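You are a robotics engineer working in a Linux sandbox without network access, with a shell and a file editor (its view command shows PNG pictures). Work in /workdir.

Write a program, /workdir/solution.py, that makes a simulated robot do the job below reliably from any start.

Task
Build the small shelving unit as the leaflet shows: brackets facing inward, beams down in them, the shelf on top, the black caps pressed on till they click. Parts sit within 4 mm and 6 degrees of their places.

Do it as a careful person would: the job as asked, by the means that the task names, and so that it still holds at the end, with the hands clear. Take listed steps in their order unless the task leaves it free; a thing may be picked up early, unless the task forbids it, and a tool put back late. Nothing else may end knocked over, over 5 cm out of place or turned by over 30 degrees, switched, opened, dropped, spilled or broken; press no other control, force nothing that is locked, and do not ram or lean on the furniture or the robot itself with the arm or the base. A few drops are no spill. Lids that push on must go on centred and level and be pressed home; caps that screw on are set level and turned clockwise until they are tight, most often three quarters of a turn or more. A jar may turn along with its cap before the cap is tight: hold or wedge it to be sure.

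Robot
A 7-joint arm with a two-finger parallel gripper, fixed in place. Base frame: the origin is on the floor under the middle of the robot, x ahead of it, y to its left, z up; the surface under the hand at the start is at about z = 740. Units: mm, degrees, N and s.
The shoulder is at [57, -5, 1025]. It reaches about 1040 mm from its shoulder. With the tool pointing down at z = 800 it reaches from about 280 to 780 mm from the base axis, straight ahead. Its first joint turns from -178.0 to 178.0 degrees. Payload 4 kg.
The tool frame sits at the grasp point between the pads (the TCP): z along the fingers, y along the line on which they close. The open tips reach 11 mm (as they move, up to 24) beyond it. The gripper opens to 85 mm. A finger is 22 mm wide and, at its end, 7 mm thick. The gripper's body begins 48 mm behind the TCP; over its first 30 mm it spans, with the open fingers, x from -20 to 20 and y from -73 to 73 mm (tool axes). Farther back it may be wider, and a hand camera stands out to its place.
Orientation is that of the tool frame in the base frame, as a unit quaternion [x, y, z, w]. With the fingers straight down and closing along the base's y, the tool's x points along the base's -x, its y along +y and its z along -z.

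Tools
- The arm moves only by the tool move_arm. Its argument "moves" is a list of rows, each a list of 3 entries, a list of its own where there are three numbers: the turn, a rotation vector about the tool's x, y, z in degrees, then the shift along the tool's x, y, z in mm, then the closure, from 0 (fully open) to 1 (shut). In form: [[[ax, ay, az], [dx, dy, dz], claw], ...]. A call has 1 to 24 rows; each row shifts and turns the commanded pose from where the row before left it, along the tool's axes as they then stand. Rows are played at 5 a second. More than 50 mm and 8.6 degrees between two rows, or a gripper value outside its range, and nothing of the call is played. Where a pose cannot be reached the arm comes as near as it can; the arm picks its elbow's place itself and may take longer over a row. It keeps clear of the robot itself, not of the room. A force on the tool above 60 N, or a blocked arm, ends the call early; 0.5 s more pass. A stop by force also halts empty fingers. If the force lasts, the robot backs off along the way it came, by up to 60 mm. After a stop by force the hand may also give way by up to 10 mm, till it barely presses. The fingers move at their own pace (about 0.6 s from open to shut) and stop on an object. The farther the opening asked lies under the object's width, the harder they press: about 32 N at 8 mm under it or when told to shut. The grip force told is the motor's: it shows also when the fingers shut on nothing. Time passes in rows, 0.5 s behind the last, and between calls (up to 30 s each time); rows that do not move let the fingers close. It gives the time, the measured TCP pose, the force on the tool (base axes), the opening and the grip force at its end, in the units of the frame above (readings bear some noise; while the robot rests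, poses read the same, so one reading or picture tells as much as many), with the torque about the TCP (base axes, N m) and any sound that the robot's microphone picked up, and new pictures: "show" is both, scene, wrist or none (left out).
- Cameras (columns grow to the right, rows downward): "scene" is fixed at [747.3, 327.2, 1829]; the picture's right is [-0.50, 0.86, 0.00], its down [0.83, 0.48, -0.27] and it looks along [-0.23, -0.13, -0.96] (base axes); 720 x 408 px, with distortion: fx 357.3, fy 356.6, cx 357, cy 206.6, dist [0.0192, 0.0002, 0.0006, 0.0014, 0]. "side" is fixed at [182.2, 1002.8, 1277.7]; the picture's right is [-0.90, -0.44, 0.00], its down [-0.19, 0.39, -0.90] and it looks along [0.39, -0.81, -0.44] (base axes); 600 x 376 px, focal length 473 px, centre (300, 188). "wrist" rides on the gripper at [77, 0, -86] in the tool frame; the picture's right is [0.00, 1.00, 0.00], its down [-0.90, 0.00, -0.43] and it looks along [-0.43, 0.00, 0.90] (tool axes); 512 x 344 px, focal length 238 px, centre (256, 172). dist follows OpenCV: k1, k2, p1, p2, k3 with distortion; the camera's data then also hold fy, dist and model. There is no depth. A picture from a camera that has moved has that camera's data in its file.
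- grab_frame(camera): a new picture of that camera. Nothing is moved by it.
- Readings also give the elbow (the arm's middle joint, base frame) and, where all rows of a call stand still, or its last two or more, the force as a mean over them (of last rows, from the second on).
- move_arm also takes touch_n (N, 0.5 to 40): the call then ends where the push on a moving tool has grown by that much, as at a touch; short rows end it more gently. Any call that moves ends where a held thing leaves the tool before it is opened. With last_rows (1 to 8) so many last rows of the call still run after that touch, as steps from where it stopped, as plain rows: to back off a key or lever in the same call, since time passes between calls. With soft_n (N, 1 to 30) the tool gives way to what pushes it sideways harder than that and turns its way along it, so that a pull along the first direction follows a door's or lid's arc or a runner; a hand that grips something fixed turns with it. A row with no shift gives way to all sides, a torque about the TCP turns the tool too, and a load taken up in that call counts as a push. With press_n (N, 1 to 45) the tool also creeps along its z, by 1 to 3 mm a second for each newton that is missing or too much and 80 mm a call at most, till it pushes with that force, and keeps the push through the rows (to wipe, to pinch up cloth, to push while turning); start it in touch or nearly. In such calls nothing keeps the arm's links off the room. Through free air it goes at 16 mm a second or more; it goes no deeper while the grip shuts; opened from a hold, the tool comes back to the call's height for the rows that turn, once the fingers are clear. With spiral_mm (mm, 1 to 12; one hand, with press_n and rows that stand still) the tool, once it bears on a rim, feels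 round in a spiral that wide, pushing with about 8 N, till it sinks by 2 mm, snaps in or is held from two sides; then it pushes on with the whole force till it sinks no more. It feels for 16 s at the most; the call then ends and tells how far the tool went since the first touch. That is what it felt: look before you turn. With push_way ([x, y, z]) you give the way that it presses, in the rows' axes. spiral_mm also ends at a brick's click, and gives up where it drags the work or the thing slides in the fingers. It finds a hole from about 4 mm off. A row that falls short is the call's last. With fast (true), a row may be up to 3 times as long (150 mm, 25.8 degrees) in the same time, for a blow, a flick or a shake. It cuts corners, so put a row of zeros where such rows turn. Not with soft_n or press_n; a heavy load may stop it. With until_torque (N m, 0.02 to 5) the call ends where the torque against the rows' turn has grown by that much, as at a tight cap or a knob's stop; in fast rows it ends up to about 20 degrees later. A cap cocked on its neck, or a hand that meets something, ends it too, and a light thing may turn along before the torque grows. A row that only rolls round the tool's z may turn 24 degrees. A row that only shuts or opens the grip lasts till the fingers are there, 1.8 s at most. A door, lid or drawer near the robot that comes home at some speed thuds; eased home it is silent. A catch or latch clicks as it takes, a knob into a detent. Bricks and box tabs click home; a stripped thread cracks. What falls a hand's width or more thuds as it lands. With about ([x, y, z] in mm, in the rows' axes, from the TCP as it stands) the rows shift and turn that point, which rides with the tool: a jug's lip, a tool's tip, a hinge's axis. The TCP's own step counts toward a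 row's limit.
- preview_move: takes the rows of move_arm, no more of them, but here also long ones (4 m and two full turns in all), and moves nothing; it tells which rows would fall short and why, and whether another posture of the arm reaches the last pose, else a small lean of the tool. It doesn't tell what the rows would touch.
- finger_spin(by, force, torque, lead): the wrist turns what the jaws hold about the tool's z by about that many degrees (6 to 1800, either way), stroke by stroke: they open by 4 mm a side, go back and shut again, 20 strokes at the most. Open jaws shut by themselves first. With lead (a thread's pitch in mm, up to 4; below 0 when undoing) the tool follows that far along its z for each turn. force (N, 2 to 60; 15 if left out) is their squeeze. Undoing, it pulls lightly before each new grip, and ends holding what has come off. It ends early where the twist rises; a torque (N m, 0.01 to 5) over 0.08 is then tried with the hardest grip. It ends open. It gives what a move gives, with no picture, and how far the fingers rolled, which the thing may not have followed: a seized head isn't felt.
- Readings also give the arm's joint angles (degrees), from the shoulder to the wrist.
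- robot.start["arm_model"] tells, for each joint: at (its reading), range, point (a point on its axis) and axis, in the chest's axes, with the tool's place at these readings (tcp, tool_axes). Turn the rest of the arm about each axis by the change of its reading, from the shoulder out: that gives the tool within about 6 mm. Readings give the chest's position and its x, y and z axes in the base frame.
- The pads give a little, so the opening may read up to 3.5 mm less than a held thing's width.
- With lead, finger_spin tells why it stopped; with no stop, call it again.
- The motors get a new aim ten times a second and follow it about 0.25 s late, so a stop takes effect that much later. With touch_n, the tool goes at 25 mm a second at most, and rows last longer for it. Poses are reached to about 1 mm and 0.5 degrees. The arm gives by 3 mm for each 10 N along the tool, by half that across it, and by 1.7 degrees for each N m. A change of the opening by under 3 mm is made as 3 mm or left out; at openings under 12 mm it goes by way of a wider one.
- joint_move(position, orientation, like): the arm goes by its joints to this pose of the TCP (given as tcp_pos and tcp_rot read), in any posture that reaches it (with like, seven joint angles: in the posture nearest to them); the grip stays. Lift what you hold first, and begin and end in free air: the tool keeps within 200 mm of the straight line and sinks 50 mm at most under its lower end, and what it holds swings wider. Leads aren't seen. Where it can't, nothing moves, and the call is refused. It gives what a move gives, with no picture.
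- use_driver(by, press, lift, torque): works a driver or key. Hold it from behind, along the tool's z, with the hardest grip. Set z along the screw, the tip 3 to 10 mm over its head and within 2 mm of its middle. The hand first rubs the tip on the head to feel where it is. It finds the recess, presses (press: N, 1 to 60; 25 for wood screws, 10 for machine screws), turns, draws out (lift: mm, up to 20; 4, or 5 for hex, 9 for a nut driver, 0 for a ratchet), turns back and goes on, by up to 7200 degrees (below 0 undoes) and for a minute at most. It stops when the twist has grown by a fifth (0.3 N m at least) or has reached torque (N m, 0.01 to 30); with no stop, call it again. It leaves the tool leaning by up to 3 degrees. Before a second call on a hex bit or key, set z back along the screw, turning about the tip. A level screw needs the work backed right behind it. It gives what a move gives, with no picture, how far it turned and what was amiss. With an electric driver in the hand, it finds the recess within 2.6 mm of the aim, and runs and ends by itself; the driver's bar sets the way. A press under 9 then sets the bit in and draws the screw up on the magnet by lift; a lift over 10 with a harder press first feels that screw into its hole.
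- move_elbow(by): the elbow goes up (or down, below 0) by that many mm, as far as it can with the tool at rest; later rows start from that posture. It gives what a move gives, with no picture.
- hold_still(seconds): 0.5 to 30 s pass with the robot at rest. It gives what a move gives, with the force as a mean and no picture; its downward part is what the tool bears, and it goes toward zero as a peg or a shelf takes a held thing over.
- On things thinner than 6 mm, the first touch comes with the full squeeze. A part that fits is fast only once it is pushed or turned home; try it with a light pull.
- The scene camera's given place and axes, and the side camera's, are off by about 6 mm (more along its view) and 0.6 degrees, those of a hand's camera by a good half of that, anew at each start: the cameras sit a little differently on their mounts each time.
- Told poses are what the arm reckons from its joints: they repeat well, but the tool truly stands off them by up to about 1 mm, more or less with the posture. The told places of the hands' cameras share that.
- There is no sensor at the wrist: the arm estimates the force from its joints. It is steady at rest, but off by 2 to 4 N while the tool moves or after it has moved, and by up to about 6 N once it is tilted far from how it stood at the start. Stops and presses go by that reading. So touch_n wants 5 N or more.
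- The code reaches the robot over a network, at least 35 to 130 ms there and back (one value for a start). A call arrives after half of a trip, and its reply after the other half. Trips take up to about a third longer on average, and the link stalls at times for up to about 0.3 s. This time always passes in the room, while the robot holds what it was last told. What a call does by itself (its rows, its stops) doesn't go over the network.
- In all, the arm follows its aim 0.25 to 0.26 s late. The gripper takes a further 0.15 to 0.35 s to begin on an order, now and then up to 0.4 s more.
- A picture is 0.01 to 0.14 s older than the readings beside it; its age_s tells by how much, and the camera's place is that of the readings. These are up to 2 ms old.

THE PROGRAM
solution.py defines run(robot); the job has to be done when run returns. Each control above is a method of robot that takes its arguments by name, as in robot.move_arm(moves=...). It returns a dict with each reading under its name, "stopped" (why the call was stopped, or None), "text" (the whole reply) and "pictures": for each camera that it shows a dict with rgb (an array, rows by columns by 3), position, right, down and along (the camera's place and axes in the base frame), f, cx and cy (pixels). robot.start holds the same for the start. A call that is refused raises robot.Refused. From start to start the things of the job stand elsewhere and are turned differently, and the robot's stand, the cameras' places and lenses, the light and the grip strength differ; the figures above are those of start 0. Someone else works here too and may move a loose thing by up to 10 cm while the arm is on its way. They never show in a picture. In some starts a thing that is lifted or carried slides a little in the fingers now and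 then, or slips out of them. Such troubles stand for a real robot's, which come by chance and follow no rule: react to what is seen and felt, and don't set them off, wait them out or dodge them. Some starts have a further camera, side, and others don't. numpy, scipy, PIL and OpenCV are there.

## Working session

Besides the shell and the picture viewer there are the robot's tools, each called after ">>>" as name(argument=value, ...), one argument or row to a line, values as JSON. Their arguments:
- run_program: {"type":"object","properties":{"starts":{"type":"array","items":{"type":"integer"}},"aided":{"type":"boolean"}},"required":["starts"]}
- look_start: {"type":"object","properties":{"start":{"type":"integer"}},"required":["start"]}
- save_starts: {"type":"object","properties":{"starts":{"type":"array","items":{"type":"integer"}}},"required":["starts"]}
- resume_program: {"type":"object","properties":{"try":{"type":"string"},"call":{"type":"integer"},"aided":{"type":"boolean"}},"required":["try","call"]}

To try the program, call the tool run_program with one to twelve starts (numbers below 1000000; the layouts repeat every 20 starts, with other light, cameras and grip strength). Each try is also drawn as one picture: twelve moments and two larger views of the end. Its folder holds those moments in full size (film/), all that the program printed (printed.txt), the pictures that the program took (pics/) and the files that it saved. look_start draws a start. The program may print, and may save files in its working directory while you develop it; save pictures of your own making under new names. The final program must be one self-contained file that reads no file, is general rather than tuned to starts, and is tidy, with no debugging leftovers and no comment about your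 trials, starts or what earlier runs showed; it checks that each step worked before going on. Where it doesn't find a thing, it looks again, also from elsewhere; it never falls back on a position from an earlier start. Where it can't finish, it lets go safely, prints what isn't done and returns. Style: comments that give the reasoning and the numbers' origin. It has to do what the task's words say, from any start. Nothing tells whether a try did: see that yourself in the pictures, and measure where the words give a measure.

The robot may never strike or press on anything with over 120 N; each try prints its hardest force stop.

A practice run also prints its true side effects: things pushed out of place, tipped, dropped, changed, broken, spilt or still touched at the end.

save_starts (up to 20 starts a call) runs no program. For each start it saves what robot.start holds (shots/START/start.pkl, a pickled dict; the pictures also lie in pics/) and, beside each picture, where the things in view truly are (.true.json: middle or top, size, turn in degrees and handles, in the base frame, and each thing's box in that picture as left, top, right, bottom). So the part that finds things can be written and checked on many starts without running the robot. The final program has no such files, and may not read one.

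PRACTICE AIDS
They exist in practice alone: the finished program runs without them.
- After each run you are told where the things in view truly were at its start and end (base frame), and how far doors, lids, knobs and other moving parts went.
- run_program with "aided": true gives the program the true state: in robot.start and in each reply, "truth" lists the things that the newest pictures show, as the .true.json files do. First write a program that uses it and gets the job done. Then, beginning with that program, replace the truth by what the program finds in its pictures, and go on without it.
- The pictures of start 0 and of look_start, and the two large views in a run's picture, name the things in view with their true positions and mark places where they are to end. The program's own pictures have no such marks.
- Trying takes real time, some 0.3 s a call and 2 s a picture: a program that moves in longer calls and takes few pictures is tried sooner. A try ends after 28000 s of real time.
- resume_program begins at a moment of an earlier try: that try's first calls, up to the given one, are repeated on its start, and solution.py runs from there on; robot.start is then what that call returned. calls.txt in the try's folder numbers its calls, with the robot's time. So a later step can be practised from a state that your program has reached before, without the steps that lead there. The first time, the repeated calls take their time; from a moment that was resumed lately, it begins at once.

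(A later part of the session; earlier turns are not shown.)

>>> run_program(
  starts=[17,20],
  aided=true,
)

```text
start 17: the program ran to its end; ended at 652 s after 367 calls; force stops 0; side effects: br short0 is still touched; picture: runs/012_start17/film.png
truly, at the start (base frame, mm): shelving post middle [664.0, -136.0, 829.0], turned -90.0 degrees; shelving post middle [664.0, -192.0, 829.0], turned -90.0 degrees; shelving post middle [664.0, -248.0, 829.0], turned -90.0 degrees; shelving post middle [664.0, -304.0, 829.0], turned -90.0 degrees; long beam middle [588.0, -215.0, 760.0], turned -90.0 degrees; long beam middle [541.0, -215.0, 760.0], turned -90.0 degrees; short beam middle [495.0, -215.0, 760.0], turned -90.0 degrees; short beam middle [470.0, -327.0, 760.0], turned -1.0 degrees; steel shelf middle [613.0, 330.0, 776.0], turned -90.0 degrees; post cap middle [513.0, 439.0, 757.0], turned 28.0 degrees; post cap middle [448.0, 421.0, 757.0], turned 65.0 degrees; post cap middle [437.0, 314.0, 757.0], turned 39.0 degrees; post cap middle [692.0, 81.0, 757.0], turned -12.0 degrees; shelving base middle [563.0, 60.0, 766.0], turned -90.0 degrees; shelving kit board middle [563.0, 60.0, 751.0], turned -90.0 degrees
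truly, at the end (base frame, mm): shelving post middle [620.0, 164.0, 837.0], turned 180.0 degrees; shelving post middle [507.0, 164.0, 837.0], turned -90.0 degrees; shelving post middle [620.0, -45.0, 837.0], turned 90.0 degrees; shelving post middle [507.0, -44.0, 837.0], turned 0.0 degrees; long beam middle [501.0, 60.0, 872.0], turned -90.0 degrees; long beam middle [625.0, 60.0, 872.0], turned -90.0 degrees; short beam middle [561.0, 170.0, 1041.0], turned -180.0 degrees; short beam middle [470.0, -327.0, 760.0], turned -1.0 degrees; steel shelf middle [613.0, 330.0, 776.0], turned -90.0 degrees; post cap middle [513.0, 439.0, 757.0], turned 28.0 degrees; post cap middle [448.0, 421.0, 757.0], turned 65.0 degrees; post cap middle [437.0, 314.0, 757.0], turned 39.0 degrees; post cap middle [694.0, 81.0, 757.0], turned -12.0 degrees; shelving base middle [563.0, 60.0, 766.0], turned -90.0 degrees; shelving kit board middle [563.0, 60.0, 751.0], turned -90.0 degrees; shelving leaflet middle [875.0, 294.0, 873.0], turned -100.0 degrees
Trying anew: the cap has slid too far in the fingers.
Trying anew: the short beam does not go in.
Trying anew: joint move refused: it found no way there; nothing moved.
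Trying anew: joint move refused: it found no way there; nothing moved.
Trying anew: joint move refused: it found no way there; nothing moved.
Trying anew: joint move refused: it found no way there; nothing moved.
Trying anew: joint move refused: it found no way there; nothing moved.
Trying anew: joint move refused: it found no way there; nothing moved.
Trying anew: joint move refused: it found no way there; nothing moved.
Trying anew: joint move refused: it found no way there; nothing moved.
Trying anew: joint move refused: it found no way there; nothing moved.
Trying anew: joint move refused: it found no way there; nothing moved.
Trying anew: joint move refused: it found no way there; nothing moved.
Trying anew: joint move refused: it found no way there; nothing moved.
Trying anew: joint move refused: it found no way there; nothing moved.
Stopped: joint move refused: it found no way there; nothing moved.
Not done: 2 x short beam, 1 x shelf, 4 x cap

start 20: the program ran to its end; ended at 2118 s after 1179 calls; force stops 0; side effects: none; picture: runs/012_start20/film.png
truly, at the start (base frame, mm): shelving post middle [614.0, -85.0, 829.0], turned -90.0 degrees; shelving post middle [614.0, -141.0, 829.0], turned -90.0 degrees; shelving post middle [614.0, -197.0, 829.0], turned -90.0 degrees; shelving post middle [614.0, -253.0, 829.0], turned -90.0 degrees; long beam middle [676.0, 18.0, 746.0], turned -91.0 degrees; long beam middle [491.0, -165.0, 760.0], turned -90.0 degrees; short beam middle [445.0, -165.0, 760.0], turned -90.0 degrees; short beam middle [399.0, -165.0, 760.0], turned -90.0 degrees; steel shelf middle [563.0, 380.0, 776.0], turned -90.0 degrees; post cap middle [548.0, 544.0, 748.0], turned -152.0 degrees; post cap middle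 [449.0, 397.0, 757.0], turned 165.0 degrees; post cap middle [363.0, 93.0, 753.0], turned -97.0 degrees; post cap middle [391.0, 363.0, 757.0], turned 32.0 degrees; shelving base middle [513.0, 110.0, 766.0], turned -90.0 degrees; shelving kit board middle [513.0, 110.0, 751.0], turned -90.0 degrees
truly, at the end (base frame, mm): shelving post middle [570.0, 215.0, 837.0], turned -180.0 degrees; shelving post middle [456.0, 214.0, 837.0], turned -90.0 degrees; shelving post middle [569.0, 6.0, 837.0], turned 90.0 degrees; shelving post middle [457.0, 6.0, 837.0], turned 0.0 degrees; long beam middle [575.0, 110.0, 872.0], turned -90.0 degrees; long beam middle [451.0, 110.0, 872.0], turned 90.0 degrees; short beam middle [514.0, 220.0, 872.0], turned -180.0 degrees; short beam middle [513.0, 0.0, 872.0], turned 0.0 degrees; steel shelf middle [513.0, 111.0, 896.0], turned -90.0 degrees; post cap middle [548.0, 544.0, 748.0], turned -152.0 degrees; post cap middle [449.0, 397.0, 757.0], turned 165.0 degrees; post cap middle [397.0, 467.0, 757.0], turned 91.0 degrees; post cap middle [391.0, 363.0, 757.0], turned 32.0 degrees
Trying anew: joint move stopped.
Trying anew: joint move stopped.
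Trying anew: the post is not where it was.
Trying anew: the cap does not go in.
Trying anew: the long beam is not where it was.
Trying anew: the long beam is not where it was.
Trying anew: the long beam is not where it was.
Trying anew: the long beam is not where it was.
Trying anew: no viewpoint.
Trying anew: no free way.
Trying anew: no free way.
Trying anew: no free way.
Trying anew: no free way.
Trying anew: no free way.
Trying anew: no free way.
Stopped: no free way.
Not done: 2 x long beam, 4 x cap
```

```bash
cd /workdir; grep -v "^.\{14,22\} *held\|check" runs/012_start17/log.txt | cut -c1-190 | sed -n '3,22p'; echo ...; grep -n "== short" runs/012_start17/log.txt | head -1; awk '/== long/{c++} c>=2' runs/012_start17/log.txt | cut -c1-190 | head -75
```

```text
  76.6 #47 v15 == cap afresh
 115.3 #55 v17     hollow side 1 (up 1.0): 0.021
 115.3 #55 v17     hollow side 1 (up 1.0): 0.156
 115.3 #55 v17   inspect cap 0.87 [128.8  20.7   8. ] x[ 0.2   0.98 -0.  ] z[-0.  0.  1.] | err [-0.3  0.4  0.6] tilt 0 yaw -12.0
 115.3 #55 v17   plan None lean 0>0 c3.4 open+22/22 grip [ 0.  0. 18.] [-115. -480.   -1.] x[ 0.5   0.87 -0.  ] z[ 0. -0.  1.]
 134.3 #60 v18   confirm [-0.  -0.   0.  -0.   0.   0.1] last view [58. 75.] | err [-0.3  0.3  0.6] tilt 0 yaw -12.0
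 163.5 #71 v20 free hand
 187.0 #80 v22     robot: stopped in row 8: the force on the tool changed by as much as was aske None F [-1.2, -1.0, 1.3] w 24.8
 189.5 #80 v22   let go
 194.6 #84 v22 == post 
 220.7 #91 v24   inspect post 0.79 [  94.8 -190.2   80. ] x[ 0.01 -1.    0.  ] z[-0.  0.  1.] | err [-0.3  0.9  0.6] tilt 0 yaw -90.0
 220.7 #91 v24   plan ('post', 0) lean 0>0 c1.0 open+22/22 grip [ 0.   0.  67.9] 
 226.7 #94 v25   confirm [ 0.  -0.2  0.   0.  -0.  -0.3] last view [69. 81.] | err [-0.4  0.8  0.6] tilt 0 yaw -90.0
 252.3 #105 v27   seat [0.78] [-0.1  0.1  0.  -0. ] part [ 0.2 -1.  45.9]
 252.3 #106 v27     robot: stopped in row 14: the force on the tool changed by as much as was ask None F [-0.6, 1.0, 1.0] w 18.1
 257.0 #108 v28   let go
 261.8 #113 v29 == post 
 275.4 #121 v31   inspect post 0.79 [  94.6 -246.    80. ] x[-0.01 -1.    0.  ] z[-0.  0.  1.] | err [-0.4  1.   0.6] tilt 0 yaw -90.0
 275.4 #121 v31   plan ('post', 1) lean 0>0 c1.3 open+22/22 grip [ 0.   0.  67.9] 
 293.5 #126 v32   confirm [ 0.1 -0.2  0.   0.   0.   0.3] last view [68. 80.] | err [-0.5  0.9  0.6] tilt 0 yaw -90.0
...
91: 524.7 #273 v69 == short beam 
 484.0 #243 v61 == long beam 
 491.9 #249 v63   inspect long beam 0.60 [  23.9 -274.9   11. ] x[ 0.  1. -0.] z[-0.  0.  1.] | err [-0.5  0.5  0.6] tilt 0 yaw -90.0
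 491.9 #249 v63   plan ('long beam', 1) lean 0>0 c2.7 open+22/22 grip [-0.  0. 16.] 
 495.6 #252 v64   confirm [-0.  -0.2  0.   0.   0.   0.1] last view [111. 144.] | err [-0.4  0.5  0.6] tilt 0 yaw -90.0
 503.6 #258 v65   held 0.90* moved [ 0.   0.2  0.1 -0.  -0.   0.1] w 12.0 F [-0.2 -0.8 -3. ] | err [-0.2  1.8  0.8] tilt 0 yaw -90.0
 509.0 #261 v66   held 0.96* moved [-0.   0.1  0.1 -0.   0.1 -0.1] w 12.0 F [-0.7 -0.2  0. ] | err [-0.4  1.5  0.9] tilt 0 yaw -90.0
 509.0 #261 v66   seat [0.63 0.46] [-0.2  0.2  0.   0. ] part [ 1.5 -0.9 75.2]
 510.9 #264 v67   held 0.95* moved [-0.   0.   0.1  0.  -0.1  0. ] w 12.0 F [ 0.1  0.  -0.2] | err [0.5 1.  0.8] tilt 0 yaw -90.0
 510.9 #264 v67   seat [0.3 0.7] [ 0.1  0.   0.  -0. ] part [-0.3  0.5 76.1]
 516.3 #266 v67     robot: stopped in row 9: the force on the tool changed by as much as was aske None F [1.0, -0.1, 1.7] w 12.0
 519.9 #268 v68   held 0.96* moved [-0.   0.   0.1 -0.   0.2 -0. ] w 12.0 F [1.1 0.  1.5] | err [0.5 1.4 0.4] tilt 0 yaw -90.0
 519.9 #268 v68   let go
 524.7 #273 v69   check ('long beam', 1) [0.9] | err [-0.   1.3  0.7] tilt 0 yaw -90.0
 524.7 #273 v69 == short beam 
 533.8 #279 v71   inspect short beam 0.75 [ -68.3 -274.7   11. ] x[ 0.  1. -0.] z[-0.  0.  1.] | err [0.3 0.5 0.6] tilt 0 yaw -90.0
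 533.8 #279 v71   plan ('short beam', 0) lean 0>0 c1.0 open+22/22 grip [-0.  0. 16.] 
 538.7 #282 v72   confirm [0. 0. 0. 0. 0. 0.] last view [ 86. 111.] | err [0.2 0.5 0.6] tilt 0 yaw -90.0
 547.0 #288 v73   held 0.83* moved [-0.   0.2 -0.  -0.  -0.2  0. ] w 12.0 F [ 0.1 -0.2 -0.3] | err [0.9 0.8 0.9] tilt 0 yaw -90.0
 561.5 #293 v74   held 0.89* moved [ 0.3  0.   0.2 -0.  -0.1 -0. ] w 12.0 F [-0.2 -1.4  0.5] | err [0.3 0.7 3.2] tilt 0 yaw 180.0
 561.5 #293 v74   seat [0.   0.75] [ 0.  -0.3  0.   0.2] part [-0.5  0.6 75.6]
 567.0 #295 v74     robot: stopped in row 8: the force on the tool changed by as much as was aske None F [-1.1, -0.6, 3.1] w 12.0
 570.2 #297 v75   held 0.53* moved [-6.4 -0.   5.3  0.   2.9  0.2] w 12.0 F [-0.5 -0.8  1.2] | err [ 6.2 -0.2 -1.6] tilt 0 yaw -180.0
 570.2 #297 v75     height -2.1 F [-0.5 -0.8  1.2]
 575.2 #300 v76   held 0.87* moved [-0.3 -0.  -0.   0.  -1.  -0. ] w 12.0 F [ 0.5 -0.3 -0.9] | err [ 6.3  0.7 -1.6] tilt 0 yaw -180.0
 575.2 #300 v76   seat [0.05 0.77] [-0.  -0.3  0.   0.1] part [ 6.5 -0.3 75.7]
 577.0 #303 v77   held 0.88* moved [-0.3  0.   0.2  0.   1.1 -0.1] w 12.0 F [ 1.1 -0.3 -1. ] | err [ 6.3  0.3 -1.8] tilt 2 yaw -180.0
 577.0 #303 v77   seat [0.   0.66] [-0.3 -0.3  0.   0.2] part [-0.2  0.3 75.5]
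 578.9 #306 v78   held 0.87* moved [-0.3 -0.   0.1  0.   0.2  0. ] w 12.0 F [ 0.8 -1.3  0.1] | err [ 6.8  0.1 -1.7] tilt 3 yaw 180.0
 578.9 #306 v78   seat [0.   0.68] [-0.  -0.3  0.   0.3] part [ 0.1  0.1 76.6]
 578.9 #307 v78     robot: stopped in row 20: the force on the tool changed by as much as was ask None F [-0.7, 0.2, 1.1] w 12.0
 584.6 #309 v79   held 0.76* moved [-1.4  0.  -1.   0.   2.8 -0.1] w 12.0 F [-0.1 -1.3  1.3] | err [ 7.2  0.3 -1. ] tilt 2 yaw -180.0
 584.6 #309 v79     height 53.8 F [-0.1 -1.3  1.3]
 587.1 #312 v80   held 0.82* moved [-0.7 -0.   0.7  0.   1.9  0. ] w 12.0 F [-0.8  0.2 -2. ] | err [ 7.1  0.1 -1.8] tilt 2 yaw -180.0
 587.1 #312 v80   seat [0.09 0.67] [ 0.  -0.1  0.   0.1] part [ 0.3 -0.1 74.6]
 589.1 #315 v81   held 0.78* moved [ 0.   0.1  0.  -0.   0.  -0.1] w 12.0 F [-0.1 -0.8  0.2] | err [ 7.   0.4 -1.6] tilt 2 yaw -180.0
 589.1 #315 v81   seat [0.04 0.84] [-0.1 -0.3  0.   0.1] part [ 0.4  1.4 75.8]
 589.1 #316 v81     robot: stopped in row 20: the force on the tool changed by as much as was ask None F [-0.2, -0.2, 0.9] w 12.0
 594.6 #318 v82   held 0.87* moved [ 5.5  0.1 -4.5 -0.1  1.1 -0.2] w 12.0 F [0.7 0.9 0.2] | err [1.  0.1 1.4] tilt 4 yaw -180.0
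 594.6 #318 v82     height 56.0 F [0.7 0.9 0.2]
 597.3 #321 v83   held 0.72* moved [ 0.   0.  -0.   0.  -0.2 -0. ] w 12.0 F [-0.8 -1.2 -1.1] | err [0.4 0.1 1.8] tilt 4 yaw -180.0
 597.3 #321 v83   seat [0.   0.83] [-0.1 -0.2  0.   0.1] part [-6.2  1.  76.2]
 599.1 #324 v84   held 0.86* moved [-0.2 -0.1  3.5  0.1  3.1  0.1] w 12.0 F [-1.4  0.6  0.1] | err [ 0.3 -0.3  1. ] tilt 3 yaw 180.0
 599.1 #324 v84   seat [0.   0.82] [-0.1 -0.3  0.   0.2] part [-0.4 -1.4 72.3]
 601.0 #327 v85   held 0.91* moved [-0.  -0.   0.1  0.   0.2  0. ] w 12.0 F [-0.5 -0.6 -1.1] | err [0.7 0.2 0.5] tilt 0 yaw -180.0
 601.0 #327 v85   seat [0.34 0.84] [-0.3 -0.2  0.   0.1] part [ 0.2 -0.9 75.9]
 606.5 #329 v85     robot: stopped in row 8: the force on the tool changed by as much as was aske None F [-1.2, -0.4, 1.2] w 12.0
 609.9 #331 v86   held 0.34* moved [-7.3  0.  -0.4 -0.   5.1 -0. ] w 12.0 F [-0.3 -0.5  0.6] | err [5.3 0.  2.2] tilt 0 yaw -180.0
 609.9 #331 v86     height 1.9 F [-0.3 -0.5  0.6]
 614.6 #334 v87   held 0.91* moved [ 7.3 -0.   0.1 -0.  -4.5  0. ] w 12.0 F [ 0.3 -1.6 -0.6] | err [-0.1 -0.2  1.8] tilt 0 yaw -180.0
 614.6 #334 v87   seat [0.25 0.83] [-0.4 -0.8  0.   0.2] part [-0.6 -0.7 74.1]
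 616.5 #337 v88   held 0.91* moved [-0.  -0.   0.1  0.  -0.2  0. ] w 12.0 F [-1.4  0.  -1.3] | err [0.4 0.1 1.5] tilt 1 yaw -180.0
 616.5 #337 v88   seat [0.39 0.84] [-0.3 -0.7  0.   0.1] part [ 0.9  0.5 75.9]
 622.0 #339 v88     robot: stopped in row 8: the force on the tool changed by as much as was aske None F [-0.5, -0.2, -0.1] w 12.0
 625.4 #341 v89   held 0.35* moved [-7.3  0.  -0.7 -0.   6.  -0. ] w 12.0 F [-0.2  0.  -0.7] | err [5.4 0.4 2.8] tilt 0 yaw 180.0
 625.4 #341 v89     height 2.8 F [-0.2  0.  -0.7]
 630.2 #344 v90   held 0.89* moved [ 6.7  0.   2.8  0.  -6.  -0. ] w 12.0 F [-0.2  0.1 -2.1] | err [0.5 0.9 0.2] tilt 0 yaw 180.0
 630.2 #344 v90   seat [0.31 0.83] [-0.5 -0.2  0.   0.2] part [ 2.2 -0.2 72.5]
 632.2 #347 v91   held 0.88* moved [ 0.  -0.  -0.1  0.  -0.2  0. ] w 12.0 F [-1.  -1.9 -1.7] | err [ 0.7 -0.1 -0.1] tilt 0 yaw 180.0
 632.2 #347 v91   seat [0.3  0.81] [-0.2 -0.6  0.   0.3] part [-0.8  0.1 76.3]
 637.7 #349 v91     robot: stopped in row 9: the force on the tool changed by as much as was aske None F [0.6, 0.0, 1.2] w 12.0
 641.4 #351 v92   held 0.34* moved [-7.8 -0.   4.9  0.   1.1  0. ] w 12.0 F [ 1.1 -0.2  0.5] | err [ 9.3  0.8 -3. ] tilt 0 yaw -180.0
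 641.4 #351 v92     height -3.3 F [ 1.1 -0.2  0.5]
 645.4 #352 v92 free hand
 646.9 #353 v92 free hand
 646.9 #353 v92 free hand
 646.9 #353 v92 free hand
 646.9 #353 v92 free hand
 646.9 #353 v92 free hand
 646.9 #353 v92 free hand
 646.9 #353 v92 free hand
 646.9 #353 v92 free hand
 646.9 #353 v92 free hand
 646.9 #353 v92 free hand
 646.9 #353 v92 free hand
 646.9 #353 v92 free hand
```

```bash
cd /workdir; sed -n '8,16p' runs/012_start17/log.txt | cut -c1-190; echo; grep -v "check\|confirm" runs/012_start20/log.txt | cut -c1-170 | awk '/== post/{p=1} /== long/{p=0} !(p && /held|seat|plan|let go|robot: stopped in row/)' | head -120
```

```text
 134.3 #60 v18   confirm [-0.  -0.   0.  -0.   0.   0.1] last view [58. 75.] | err [-0.3  0.3  0.6] tilt 0 yaw -12.0
 142.4 #66 v19   held 0.80* moved [ 0.2  0.  -2.6  0.1  5.4 -0. ] w 25.2 F [ 0.5  1.  -0.7] | err [-1.   0.2  1.9] tilt 1 yaw -11.0
 163.5 #71 v20   held 0.62* moved [ 0.8 -0.   0.7  0.   2.6 -0. ] w 24.8 F [-0.5  0.1  0.2] | err [-2.8  1.5  3.8] tilt 7 yaw -30.0
 163.5 #71 v20 free hand
 185.1 #76 v21   held 0.92* moved [ 0.1 -0.   1.1  0.  -2.7 -0. ] w 24.8 F [-0.3  0.4  0.9] | err [-1.8  0.1  3.1] tilt 9 yaw -12.0
 187.0 #79 v22   held 0.92* moved [ 0.   0.   0.  -0.  -0.1  0. ] w 24.8 F [-1.  -0.9  0. ] | err [-1.5 -0.3  2.5] tilt 7 yaw -12.0
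 187.0 #80 v22     robot: stopped in row 8: the force on the tool changed by as much as was aske None F [-1.2, -1.0, 1.3] w 24.8
 189.5 #80 v22   let go
 194.6 #84 v22 == post 

  49.9 #29 v9 base [512.3 110.6 749.3] -0.02 cam [ 0.46 -2.    3.04 -0.44  0.2   0.09]
  73.2 #47 v15 survey [('post', 95, -190, 80), ('post', 95, -246, 80), ('post', 95, -302, 80), ('post', 95, -358, 80), ('shelf', 50, 270, 14), ('long ', 163, -92, -3), ('
  73.2 #47 v15 == post 
 113.7 #55 v17   inspect post 0.75 [  95.2 -190.    80. ] x[ 0.01 -1.    0.  ] z[-0.  0.  1.] | err [-1.   0.1  0.3] tilt 0 yaw -90.0
 150.1 #68 v19 free hand
 192.5 #96 v28 survey [('post', 95, -246, 80), ('post', 95, -302, 80), ('post', 95, -358, 80), ('shelf', 50, 270, 14), ('long ', 163, -92, -3), ('long ', -22, -275, 11), 
 192.5 #96 v28 == post 
 209.0 #102 v30   inspect post 0.65 [71.4 78.  88. ] x[-0.87  0.49 -0.  ] z[0. 0. 1.] | err [-0.8  0.5  0.3] tilt 0 yaw 150.0
 237.6 #128 v37 == post 
 246.8 #134 v39   inspect post 0.75 [  95.1 -245.8   80. ] x[ 0.01 -1.    0.  ] z[0. 0. 1.] | err [-1.1  0.2  0.3] tilt 0 yaw -90.0
 282.1 #147 v41 free hand
 282.9 #148 v41 audit
 353.5 #189 v54 survey [('post', 95, -302, 80), ('post', 95, -358, 80), ('shelf', 50, 270, 14), ('long ', 163, -92, -3), ('long ', -22, -275, 11), ('short', -114, -275, 1
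 353.5 #189 v54 == post 
 368.8 #197 v56   inspect post 0.65 [  0.9 -11.4  26.4] x[0.69 0.73 0.03] z[-0.72  0.68  0.11] | err [-0.4  0.7  1.4] tilt 84 yaw 47.0
 422.0 #225 v61   inspect post 0.53 [-114.9 -450.2   71. ] x[-1. -0. -0.] z[-0.  0.  1.] | err [-0.3 -0.1  0.2] tilt 0 yaw 180.0
 458.8 #247 v66 == post 
 496.6 #257 v68   inspect post 0.69 [  95.3 -301.5   80. ] x[-0.02 -1.    0.  ] z[-0.  0.  1.] | err [-1.1  0.4  0.2] tilt 0 yaw -90.0
 547.4 #284 v74 == post 
 553.6 #290 v76   ! inspect the post is not where it was
 553.6 #290 v76 free hand
 555.7 #291 v76 audit
 634.7 #332 v89 survey [('shelf', 50, 270, 14), ('long ', 163, -92, -3), ('long ', -22, -275, 11), ('short', -114, -275, 11), ('short', -68, -275, 11), ('cap', -150, -17,
 790.1 #404 v113 survey [('shelf', 50, 270, 14), ('long ', 163, -92, -3), ('long ', -22, -275, 11), ('short', -114, -275, 11), ('short', -68, -275, 11), ('cap', -150, -17
 790.1 #404 v113 == post 
 802.8 #410 v115   inspect post 0.59 [  95.6 -357.4   80. ] x[-0. -1.  0.] z[-0.  0.  1.] | err [-0.8  0.6  0.2] tilt 0 yaw -90.0
 841.0 #430 v120     height 5.9 F [ 0.7 -1.4  3. ]
 855.6 #444 v124 == long beam 
 874.5 #452 v126   inspect long beam 0.72 [163.1 -92.   -3. ] x[ 0.03  1.   -0.  ] z[ 1.   -0.03  0.  ] | err [-0.6  0.5  0.3] tilt 90 yaw -91.0
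 874.5 #452 v126   plan None lean 60>29 c9.3 open+8/22 grip [13.3 16.6  0. ] [-115.  -450.    91.5] x[ 0.  0. -1.] z[ 1. -0. -0.]
 889.1 #461 v128   held 0.94* moved [ 0.1  0.   0.1 -0.2  1.   0.1] w 22.1 F [ 0.2  1.8 -2.4] | err [-0.3  0.1 -0.6] tilt 90 yaw -92.0
 900.1 #466 v129   held 0.95* moved [-0.  -0.1  0.1 -0.   0.   0.1] w 22.1 F [ 1.1 -1.2  0.6] | err [-0.6 -0.2  0.8] tilt 90 yaw 102.0
 902.6 #467 v129   let go
 931.2 #480 v131   inspect long beam 0.68 [-115.2 -451.8   91.5] x[ 0. -0. -1.] z[-1.   -0.04 -0.  ] | err [-1.1 -0.2  0.7] tilt 90 yaw -90.0
 931.2 #480 v131   plan None lean 29>60 c5.2 open+22/22 grip [-24.2   0.  -14. ] [-115. -480.    2.] x[ 1. -0. -0.] z[ 0.  0. -1.]
 943.5 #489 v133   held 0.63* moved [-0.1 -0.  -0.1  0.  -0.   0. ] w 11.9 F [2.  0.3 0. ] | err [-0.5  0.2  0.5] tilt 90 yaw -88.0
 948.4 #492 v134   held 0.71* moved [ 0.  -0.  -0.  -0.1  0.1 -0.1] w 11.9 F [0.4 0.7 0.1] | err [-0.9  0.5  0.1] tilt 0 yaw -180.0
 950.6 #493 v134   let go
 961.6 #502 v136   inspect long beam 0.70 [-114.7 -480.1    2. ] x[ 1.  0. -0.] z[0. 0. 1.] | err [-0.6  0.5  0.2] tilt 0 yaw -180.0
 961.6 #502 v136   plan ('long beam', 0) lean 0>0 c2.4 open+22/22 grip [-0.  0. 16.] 
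 972.9 #511 v138   held 0.95* moved [-0.  -0.   0.1  0.  -0.4  0.1] w 11.9 F [ 2.  -0.5  0. ] | err [-0.6  0.   0.1] tilt 0 yaw -180.0
 977.8 #514 v139   held 0.94* moved [-0.  -0.   0.1  0.   0.   0.1] w 11.9 F [ 2.2 -1.2  0.4] | err [-0.4  0.3  0.4] tilt 0 yaw -90.0
 977.8 #514 v139   seat [0.94 0.49] [-0.1  0.1  0.   0. ] part [ 0.9  0.6 76.1]
 983.2 #516 v139     robot: stopped in row 8: the force on the tool changed by as much as was aske None F [1.0, -0.8, 2.3] w 11.9
 986.4 #518 v140   held 0.87* moved [-0.  -0.   0.2 -0.  -1.2  0.1] w 11.9 F [ 1.1 -0.7  2. ] | err [-0.2  0.5  2.4] tilt 0 yaw -90.0
 986.4 #518 v140     height 1.9 F [ 1.1 -0.7  2. ]
 991.0 #521 v141   held 0.91* moved [-0.1  0.   5.  -0.   1.   0. ] w 11.9 F [ 1.1 -0.1 -1.4] | err [-0.  -0.  -0.3] tilt 0 yaw -90.0
 991.0 #521 v141   seat [0.74 0.53] [ 0.1 -0.   0.   0.1] part [-0.6  0.3 70.4]
 993.0 #524 v142   held 0.92* moved [-0.   0.   0.1 -0.   0.1 -0. ] w 11.9 F [ 1.1 -0.8 -0.9] | err [-0.8 -0.2 -0.6] tilt 1 yaw -90.0
 993.0 #524 v142   seat [0.79 0.63] [-0.1  0.1  0.  -0.1] part [-0.6 -0.  76.1]
 998.4 #526 v142     robot: stopped in row 8: the force on the tool changed by as much as was aske None F [0.0, -0.3, 2.3] w 11.9
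1001.9 #528 v143   held 0.89* moved [-0.  -0.   0.1  0.  -0.7  0.1] w 11.9 F [0.6 0.2 1.6] | err [-0.6 -0.1 -0.1] tilt 0 yaw -90.0
1001.9 #528 v143   let go
1006.4 #533 v144 == long beam 
1013.6 #539 v146   inspect long beam 0.67 [ -21.8 -275.    11. ] x[ 0. -1.  0.] z[0. 0. 1.] | err [-0.6  0.6  0.2] tilt 0 yaw -90.0
1013.6 #539 v146   plan ('long beam', 1) lean 0>0 c2.7 open+22/22 grip [-0.  0. 16.] 
1025.5 #548 v148   held 0.79* moved [ 0.  -0.1  0.1  0.  -0.1 -0.1] w 11.9 F [ 1.8 -1.  -0.5] | err [-0.5  1.2  0.2] tilt 0 yaw -90.0
1038.0 #553 v149   held 0.94* moved [ 0.  -0.   0.2  0.  -1.2 -0. ] w 11.9 F [ 1.2 -0.9 -0.2] | err [-0.6 -0.9  1.1] tilt 1 yaw 90.0
1038.0 #553 v149   seat [0.42 0.76] [-0.3  0.1  0.  -0.2] part [-0.1  0.8 75.8]
1039.8 #556 v150   held 0.94* moved [-0.  -0.   0.1  0.  -0.3  0. ] w 11.9 F [ 0.5 -0.9 -1.4] | err [-1.3 -0.9  1.5] tilt 2 yaw 90.0
1039.8 #556 v150   seat [0.56 0.78] [-0.4  0.   0.  -0.1] part [-0.1 -0.4 76.2]
1045.2 #558 v150     robot: stopped in row 8: the force on the tool changed by as much as was aske None F [0.2, -1.1, 0.4] w 11.9
1048.4 #560 v151   held 0.95* moved [-0.   0.   0.2 -0.  -1.4  0. ] w 11.9 F [ 0.2 -0.5  0.9] | err [-1.5 -1.4  2.6] tilt 0 yaw 90.0
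1048.4 #560 v151     height 2.4 F [ 0.2 -0.5  0.9]
1053.0 #563 v152   held 0.93* moved [-0.  -0.   0.1  0.  -0.3  0. ] w 11.9 F [ 2.2 -1.   0.3] | err [-0.7 -1.1  2.5] tilt 1 yaw 90.0
1053.0 #563 v152   seat [0.56 0.6 ] [-0.2 -0.  -0.  -0. ] part [-1.5  0.  76.2]
1054.8 #566 v153   held 0.96* moved [-0.  -0.   0.1  0.   0.1 -0. ] w 11.9 F [ 1.9 -0.5  0.7] | err [-1.  -1.8  2.1] tilt 2 yaw 90.0
1054.8 #566 v153   seat [0.63 0.65] [-0.2  0.3  0.  -0. ] part [-0.2 -1.  75.8]
1056.6 #569 v154   held 0.95* moved [-0.   0.   0.1 -0.   0.  -0. ] w 11.9 F [ 1.3 -0.4  0.7] | err [-1.  -1.1  1.7] tilt 3 yaw 90.0
1056.6 #569 v154   seat [0.61 0.62] [-0.3  0.2 -0.   0. ] part [ 0.7  0.  75.4]
1058.4 #572 v155   held 0.95* moved [-0.  -0.   0.1  0.   0.   0. ] w 11.9 F [ 0.9 -0.4  0.7] | err [-0.8 -0.8  2.4] tilt 2 yaw 90.0
1058.4 #572 v155   seat [0.69 0.64] [-0.1  0.  -0.  -0.1] part [-0.2  0.  76.1]
1063.9 #574 v155     robot: stopped in row 8: the force on the tool changed by as much as was aske None F [1.1, -0.6, 2.3] w 11.9
1067.1 #576 v156   held 0.94* moved [-0.   0.1  0.2 -0.  -1.1  0. ] w 11.9 F [ 1.3 -0.1  2.9] | err [-1.2 -2.3  2. ] tilt 0 yaw 90.0
1067.1 #576 v156     height 1.8 F [ 1.3 -0.1  2.9]
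1071.7 #579 v157   held 0.94* moved [-0.  -0.   0.1  0.  -0.  -0. ] w 11.9 F [ 1.9 -0.5 -0.4] | err [-0.6 -2.1  2. ] tilt 1 yaw 90.0
1071.7 #579 v157   seat [0.57 0.78] [-0.4  0.2 -0.  -0.1] part [-0.2  0.7 75.7]
1073.5 #582 v158   held 0.93* moved [-0.  -0.   0.1  0.   0.   0. ] w 11.9 F [ 2.  -0.7 -0.2] | err [-1.3 -2.4  1.1] tilt 2 yaw 90.0
1073.5 #582 v158   seat [0.64 0.69] [-0.3 -0.1  0.  -0. ] part [ 0.4  0.7 75.8]
1079.0 #584 v158     robot: stopped in row 7: the force on the tool changed by as much as was aske None F [1.1, -0.6, 1.9] w 11.9
1082.0 #586 v159   held 0.93* moved [-0.   0.1  0.1 -0.  -1.1  0. ] w 11.9 F [ 1.2 -0.2  2.3] | err [-0.7 -2.5  1.9] tilt 0 yaw 90.0
1082.0 #586 v159     height 1.4 F [ 1.2 -0.2  2.3]
1086.6 #589 v160   held 0.94* moved [-0.  -0.   0.1  0.   0.1 -0. ] w 11.9 F [ 1.7 -0.4 -0.4] | err [-1.  -2.3  1.1] tilt 1 yaw 90.0
1086.6 #589 v160   seat [0.66 0.81] [-0.2  0.1  0.  -0.1] part [-1.6  0.2 74.8]
1088.6 #592 v161   held 0.95* moved [-0.   0.   0.1  0.   0.1 -0. ] w 11.9 F [ 1.4 -0.5 -0.1] | err [-0.9 -2.8  0.5] tilt 2 yaw 90.0
1088.6 #592 v161   seat [0.7 0.3] [-0.4  0.1 -0.  -0. ] part [-0.  -0.9 76.2]
1094.0 #594 v161     robot: stopped in row 8: the force on the tool changed by as much as was aske None F [1.2, -1.5, 1.6] w 11.9
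1097.3 #596 v162   held 0.95* moved [-0.   0.   0.1 -0.  -0.3  0. ] w 11.9 F [ 1.  -0.8  2.2] | err [-0.9 -2.2  0.8] tilt 0 yaw 90.0
1097.3 #596 v162   let go
1102.0 #601 v163 == short beam 
1121.7 #609 v165   inspect short beam 0.75 [ -67.7 -274.9   11. ] x[-0. -1.  0.] z[-0.  0.  1.] | err [-0.5  0.7  0.2] tilt 0 yaw -90.0
1121.7 #609 v165   plan ('short beam', 0) lean 0>0 c1.0 open+22/22 grip [-0.  0. 16.] 
1145.1 #620 v167   held 0.79* moved [-0.2 -0.   0.1  0.   0.   0. ] w 11.9 F [ 2.2 -0.2 -0.4] | err [-0.8  0.4  0.3] tilt 0 yaw -90.0
1150.0 #623 v168   held 0.92* moved [-0.   0.   0.1 -0.  -0.1  0. ] w 11.9 F [ 1.  -0.8  0.2] | err [-0.8  0.2 -0.1] tilt 0 yaw 180.0
1150.0 #623 v168   seat [0.69 0.  ] [ 0.3 -0.2  0.  -0.2] part [-1.5 -0.1 75.6]
1151.8 #626 v169   held 0.92* moved [-0.  -0.   0.1 -0.  -0.1  0. ] w 11.9 F [ 0.9 -0.8  0.3] | err [-0.9 -0.4 -0.4] tilt 0 yaw 180.0
1151.8 #626 v169   seat [0.7 0. ] [ 0.4 -0.2  0.  -0.2] part [ 0.4  0.3 76.3]
1157.3 #628 v169     robot: stopped in row 8: the force on the tool changed by as much as was aske None F [0.4, 0.5, 2.3] w 11.9
1160.6 #630 v170   held 0.43* moved [-0.   0.   0.1 -0.  -0.  -0. ] w 11.9 F [0.5 0.5 2. ] | err [-0.9  0.   0.1] tilt 0 yaw 180.0
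1160.6 #630 v170   let go
1165.3 #635 v171 == short beam 
1175.0 #641 v173   inspect short beam 0.76 [-113.8 -275.1   11. ] x[ 0. -1.  0.] z[0. 0. 1.] | err [-0.6  0.5  0.2] tilt 0 yaw -90.0
1175.0 #641 v173   plan ('short beam', 1) lean 0>0 c1.3 open+22/22 grip [-0.  0. 16.] 
1185.9 #650 v175   held 0.79* moved [ 0.   0.   0.1 -0.  -0.   0.1] w 11.9 F [ 1.  -0.5 -0.2] | err [-0.9 -0.4  0.1] tilt 0 yaw -90.0
1193.7 #655 v176   held 0.92* moved [-0.   0.   0.  -0.  -0.   0.1] w 11.9 F [ 0.4 -0.1  0. ] | err [-0.4 -0.2  0.5] tilt 0 yaw 0.0
1193.7 #655 v176   seat [0.   0.69] [-0.1 -0.1  0.   0.1] part [ 0.5  0.4 76.3]
1199.2 #657 v176     robot: stopped in row 8: the force on the tool changed by as much as was aske None F [1.3, -0.7, 1.5] w 11.9
1202.5 #659 v177   held 0.43* moved [-0.  -0.   0.   0.  -0.2  0. ] w 11.9 F [ 1.6 -0.7  1.2] | err [-0.7  0.1  0.4] tilt 0 yaw 0.0
1202.5 #659 v177   let go
1207.2 #664 v178 == shelf 
1224.4 #672 v180   inspect shelf 0.81 [ 50.3 269.9  14. ] x[ 1.  0. -0.] z[0. 0. 1.] | err [-0.3  0.5  0.3] tilt 0 yaw -90.0
1224.4 #672 v180   plan ('shelf', 0) lean 0>0 c1.0 open+22/22 grip [-0.  0. 32.] 
1239.9 #681 v182   held 0.79* moved [ 0.1 -0.2 -0.1  0.  -0.1 -0.1] w 5.9 F [ 1.4  0.6 -1.4] | err [-0.9  0.   0.2] tilt 0 yaw -90.0
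1245.4 #684 v183   held 0.79* moved [-0.4 -0.1 -0.1 -0.   0.1 -0. ] w 5.9 F [ 1.3 -1.  -1.9] | err [-0.1 -0.1  0.7] tilt 0 yaw -90.0
1245.4 #684 v183   seat [0.   0.71 0.   0.65] [-0.1 -0.1  0.   0.1] part [ 0.8 -0.5 59.4]
1250.9 #686 v183     robot: stopped in row 12: the force on the tool changed by as much as was ask None F [1.5, -0.3, -1.5] w 5.9
1255.0 #688 v184   held 0.78* moved [ 0.1 -0.1 -0.1 -0.1 -0.1  0. ] w 5.9 F [ 1.5 -0.3 -1.5] | err [-0.4  0.   0.8] tilt 0 yaw -90.0
1255.0 #688 v184   let go
1259.5 #693 v185 == cap 
1276.1 #701 v187     hollow side 1 (up 0.9): 0.186
```

```bash
cd /workdir; grep -n "v19 \|v41 \|v120 " runs/012_start20/log.txt | cut -c1-170 | head -14; awk '/== cap/{c++} c>=1' runs/012_start20/log.txt | grep -v "check ('post" | cut -c1-170 | head -75
```

```text
7: 138.4 #66 v19   held 0.77* moved [-0.   0.1 -0.1 -0.1  0.2  0. ] w 18.2 F [ 1.7  0.3 -1.4] | err [-0.5  0.5  0.4] tilt 0 yaw -90.0
8: 140.4 #68 v19     robot: the held thing left the tool thud F [1.4, 0.5, 1.0] w 0.0
9: 150.1 #68 v19 free hand
30: 272.3 #145 v41   held 0.74* moved [-0.1 -0.  -0.2 -0.   0.   0. ] w 18.2 F [ 0.8  0.3 -0.5] | err [-1.   0.2  1. ] tilt 0 yaw -90.0
31: 274.3 #147 v41     robot: the held thing left the tool thud F [2.1, 0.1, 0.3] w 0.0
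32: 282.1 #147 v41 free hand
33: 282.9 #148 v41 audit
85: 841.0 #430 v120   held 0.64* moved [ 6.1  0.  -5.5 -0.1 -5.1  0. ] w 18.2 F [ 0.7 -1.4  3. ] | err [-0.8 -0.   6.7] tilt 0 yaw 0.0
86: 841.0 #430 v120     height 5.9 F [ 0.7 -1.4  3. ]
1259.5 #693 v185 == cap 
1276.1 #701 v187     hollow side 1 (up 0.9): 0.186
1276.1 #701 v187     hollow side 1 (up 0.9): 0.176
1276.1 #701 v187   inspect cap 0.64 [-150.1  -17.3    3.9] x[ 0.88 -0.1   0.46] z[ 0.46 -0.05 -0.89] | err [0.2 0.3 0.2] tilt 29 yaw -96.0
1276.1 #701 v187   plan None lean 2>60 c7.4 open+22/22 grip [ 11.8   0.  -20.4] [-115.   360.    12.5] x[-0. -0.  1.] z[ 1. -0. -0.]
1284.7 #704 v188   confirm [-0.1  0.1 -0.   0.2 -0.  -0.3] last view [48. 72.] | err [0.1 0.2 0.2] tilt 29 yaw -96.0
1292.8 #710 v189   held 0.87* moved [ 0.1 -0.   0.9 -0.  -0.8  0. ] w 24.8 F [2.  0.1 0.4] | err [-0.6 -0.3 -0.3] tilt 29 yaw -96.0
1304.3 #715 v190   held 0.98* moved [-0.1 -0.   0.1  0.  -0.2 -0. ] w 24.8 F [ 0.1 -0.2 -0.3] | err [ 0.7 -0.   0.3] tilt 90 yaw -90.0
1306.8 #716 v190   let go
1328.4 #727 v192     hollow side -1 (up -0.0): 0.125
1328.4 #727 v192   inspect cap 0.76 [-116.7  360.7   12.5] x[0. 0. 1.] z[ 1. -0.  0.] | err [-0.3  0.3  0.9] tilt 90 yaw -90.0
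1328.4 #727 v192   plan None lean 14>74 c8.6 open+22/22 grip [16.1  0.   9.5] [-115.  360.    8.] x[-0.87  0.5   0.  ] z[-0. -0.  1.]
1334.8 #730 v193   confirm [ 0.  -0.1  0.1  0.1 -0.   0. ] last view [66. 74.] | err [-0.2  0.4  0.9] tilt 90 yaw -90.0
1343.1 #736 v194   held 0.87* moved [ 0.2 -0.   0.  -0.   1.   0. ] w 24.8 F [1.8 0.2 0.5] | err [-0.6  0.4  0.1] tilt 90 yaw -89.0
1347.2 #739 v195   held 0.96* moved [-0.   0.  -0.2 -0.   0.5  0. ] w 24.8 F [-0.8 -0.5 -0.8] | err [0.2 0.  0.3] tilt 179 yaw -121.0
1349.5 #740 v195   let go
1359.4 #749 v197     hollow side 1 (up 1.0): 0.099
1359.4 #749 v197     hollow side 1 (up 1.0): 0.590
1359.4 #749 v197   inspect cap 0.86 [-116.1  360.8    8. ] x[ 0.51  0.86 -0.  ] z[-0. -0. -1.] | err [-0.7  0.4  0.4] tilt 180 yaw -121.0
1359.4 #749 v197   plan None lean 59>29 c6.5 open+22/22 grip [  0.  -17.9 -16.1] [-115.   360.    12.5] x[-0.87 -0.5   0.  ] z[ 0.5  -0.87 -0.  ]
1366.4 #752 v198   confirm [ 0.1  0.   0.  -0.  -0.   0.2] last view [65. 75.] | err [-0.6  0.4  0.4] tilt 180 yaw -121.0
1374.7 #758 v199   held 0.95* moved [ 0.3  0.   0.3  0.   2.2 -0. ] w 24.8 F [0.7 0.1 0.3] | err [-0.8  0.2  1.3] tilt 180 yaw -121.0
1380.3 #761 v200   held 0.95* moved [-0.1  0.  -0.1 -0.   0.1  0. ] w 24.8 F [0.7 0.5 1.5] | err [-0.4  0.   0. ] tilt 88 yaw 30.0
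1382.8 #762 v200   let go
1393.2 #771 v202     hollow side -1 (up -0.0): 0.783
1393.2 #771 v202   inspect cap 0.74 [-114.4  359.6   12.5] x[ 0.86  0.51 -0.  ] z[ 0.51 -0.86  0.  ] | err [-0.9  0.2  0.8] tilt 90 yaw 31.0
1393.2 #771 v202   plan None lean 29>59 c7.6 open+22/22 grip [ 0.  15.3 14.6] [-115.  360.    8.] x[ 0.5   0.87 -0.  ] z[-0. -0.  1.]
1408.6 #776 v203   confirm [ 0.1  0.  -0.1  0.   0.2  0. ] last view [68. 75.] | err [-0.9  0.4  0.9] tilt 90 yaw 31.0
1416.7 #782 v204   held 0.89* moved [ 0.1 -0.   0.1 -0.   0.7  0. ] w 24.8 F [1.7 0.6 0.4] | err [-1.1  0.8  0.2] tilt 90 yaw 31.0
1420.7 #785 v205   held 0.95* moved [ 0.6 -0.   1.5  0.  -3.8 -0. ] w 24.8 F [ 0.3 -1.4  0.6] | err [ 0.2 -0.2 -1.9] tilt 1 yaw 60.0
1422.5 #788 v206   held 0.97* moved [ 0.2  0.   0.   0.  -0.4 -0. ] w 24.8 F [ 0.3 -0.7  0.3] | err [ 0.1 -0.7 -2.2] tilt 3 yaw 60.0
1424.8 #789 v206   let go
1434.7 #798 v208     hollow side 1 (up 1.0): 0.015
1434.7 #798 v208     hollow side 1 (up 1.0): 0.124
1434.7 #798 v208   inspect cap 0.85 [-114.8  360.5    8. ] x[-0.86  0.51 -0.  ] z[-0.  0.  1.] | err [-0.4  0.1  0.3] tilt 0 yaw 60.0
1434.7 #798 v208   plan ('cap', 0) lean 0>0 c1.4 open+22/22 grip [ 0.  0. 18.] 
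1440.0 #801 v209   confirm [ 0.1 -0.1  0.   0.  -0.   0.1] last view [64. 75.] | err [-0.5  0.2  0.4] tilt 0 yaw 60.0
1448.1 #807 v210   held 0.93* moved [ 0.3  0.  -1.4 -0.   4.   0. ] w 24.8 F [ 1.6 -1.3  1.7] | err [-0.   1.2  1.9] tilt 0 yaw 60.0
1454.5 #810 v211   held 0.85* moved [ 0.4  0.   5.  -0.   3.1  0. ] w 24.8 F [ 1.8 -0.5  0.6] | err [-0.4 -2.3  3.1] tilt 3 yaw -90.0
1454.5 #810 v211   seat [0.76] [ 0.  -0.6  0.   0. ] part [-0.8 -0.2 22.8]
1456.4 #813 v212   held 0.90* moved [ 0.   0.  -0.  -0.   0.2  0. ] w 24.8 F [ 1.8 -0.8  0.2] | err [-0.9 -2.3  3.5] tilt 6 yaw -90.0
1456.4 #813 v212   seat [0.79] [0.1 0.2 0.  0. ] part [-0.4 -1.1 28.2]
1458.2 #816 v213   held 0.90* moved [-0.   0.  -0.  -0.   0.1  0. ] w 24.8 F [ 2.1 -1.  -0.1] | err [-0.2 -3.1  3.6] tilt 6 yaw -90.0
1458.2 #816 v213   seat [0.77] [ 0.  -0.6  0.   0. ] part [ 0.4  1.  28.3]
1458.2 #817 v213     robot: stopped in row 9: the force on the tool changed by as much as was aske None F [1.3, -1.0, 1.7] w 24.8
1460.6 #817 v213     height 12.1 F [ 1.3 -1.   1.7]
1461.6 #819 v214   held 0.90* moved [-0.  0. -0. -0. -0.  0.] w 24.8 F [ 1.4 -0.7  0.5] | err [-0.9 -3.   3.6] tilt 7 yaw -90.0
1461.6 #819 v214     height 12.0 F [ 1.4 -0.7  0.5]
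1463.8 #822 v215   held 0.90* moved [ 0.   0.  -0.  -0.   0.2  0. ] w 24.8 F [ 0.4 -0.6  0.3] | err [-0.8 -2.8  3.8] tilt 7 yaw -90.0
1463.8 #822 v215   seat [0.79] [ 0.2 -0.6  0.   0. ] part [-0.3  0.2 28.4]
1463.8 #823 v215     robot: stopped in row 9: the force on the tool changed by as much as was aske None F [3.1, 0.3, 2.0] w 24.8
1466.2 #823 v215     height 12.0 F [3.1 0.3 2. ]
1467.2 #825 v216   held 0.89* moved [ 0.   0.  -0.  -0.  -0.1  0. ] w 24.8 F [3.4 0.5 1.1] | err [-0.7 -3.2  3.7] tilt 7 yaw -90.0
1467.2 #825 v216     height 12.1 F [3.4 0.5 1.1]
1469.4 #828 v217   held 0.89* moved [ 0.   0.  -0.  -0.   0.1  0. ] w 24.8 F [0.5 0.6 0.8] | err [-0.3 -3.3  3.3] tilt 7 yaw -90.0
1469.4 #828 v217   seat [0.75] [ 0.3 -0.2  0.   0. ] part [ 0.1 -0.5 28. ]
1471.3 #831 v218   held 0.89* moved [ 0.  0. -0. -0.  0.  0.] w 24.8 F [ 0.9 -0.1  1.2] | err [-0.8 -2.6  3.8] tilt 7 yaw -90.0
1471.3 #831 v218   seat [0.82] [ 0.2 -0.8  0.   0. ] part [-0.4  1.7 28.5]
1471.3 #832 v218     robot: stopped in row 9: the force on the tool changed by as much as was aske None F [2.8, 0.5, 1.6] w 24.8
1473.7 #832 v218     height 12.3 F [2.8 0.5 1.6]
1474.6 #834 v219   held 0.90* moved [-0.   0.  -0.  -0.  -0.1  0. ] w 24.8 F [2.6 0.4 1.1] | err [-0.7 -2.8  3.5] tilt 7 yaw -90.0
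1474.6 #834 v219     height 12.3 F [2.6 0.4 1.1]
1476.8 #837 v220   held 0.89* moved [ 0.   0.  -0.  -0.   0.1  0. ] w 24.8 F [ 2.1  0.2 -0.4] | err [-1.3 -3.5  3.2] tilt 7 yaw -90.0
1476.8 #837 v220   seat [0.79] [ 0.1 -0.8  0.   0. ] part [ 0.3  0.8 27.9]
1478.7 #840 v221   held 0.88* moved [ 0.  0. -0. -0.  0.  0.] w 24.8 F [ 1.9  0.1 -0.7] | err [-0.8 -2.4  3.6] tilt 7 yaw -90.0
1478.7 #840 v221   seat [0.77] [ 0.  -0.3  0.   0. ] part [-0.2 -1.6 28.3]
1478.7 #841 v221     robot: stopped in row 9: the force on the tool changed by as much as was aske None F [1.1, -1.0, 2.0] w 24.8
1481.1 #841 v221     height 12.1 F [ 1.1 -1.   2. ]
1482.0 #843 v222   held 0.88* moved [-0.   0.   0.  -0.  -0.1  0. ] w 24.8 F [ 1.  -1.1  1.6] | err [-0.6 -3.   3.5] tilt 7 yaw -90.0
1482.0 #843 v222     height 12.1 F [ 1.  -1.1  1.6]
1484.3 #846 v223   held 0.88* moved [ 0.   0.  -0.  -0.   0.1  0. ] w 24.8 F [ 1.1 -0.7  0.9] | err [-0.8 -2.7  3.1] tilt 7 yaw -90.0
1484.3 #846 v223   seat [0.82] [ 0.3 -0.6  0.   0. ] part [-0.4 -0.6 27.8]
1486.1 #849 v224   held 0.87* moved [ 0.  0. -0. -0.  0.  0.] w 24.8 F [ 0.8 -0.6  0.6] | err [-1.2 -3.1  3.7] tilt 7 yaw -90.0
1486.1 #849 v224   seat [0.84] [ 0.3 -0.3  0.   0. ] part [ 1.2 -0.3 28.4]
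1486.1 #850 v224     robot: stopped in row 9: the force on the tool changed by as much as was aske None F [1.9, -0.9, 2.4] w 24.8
```

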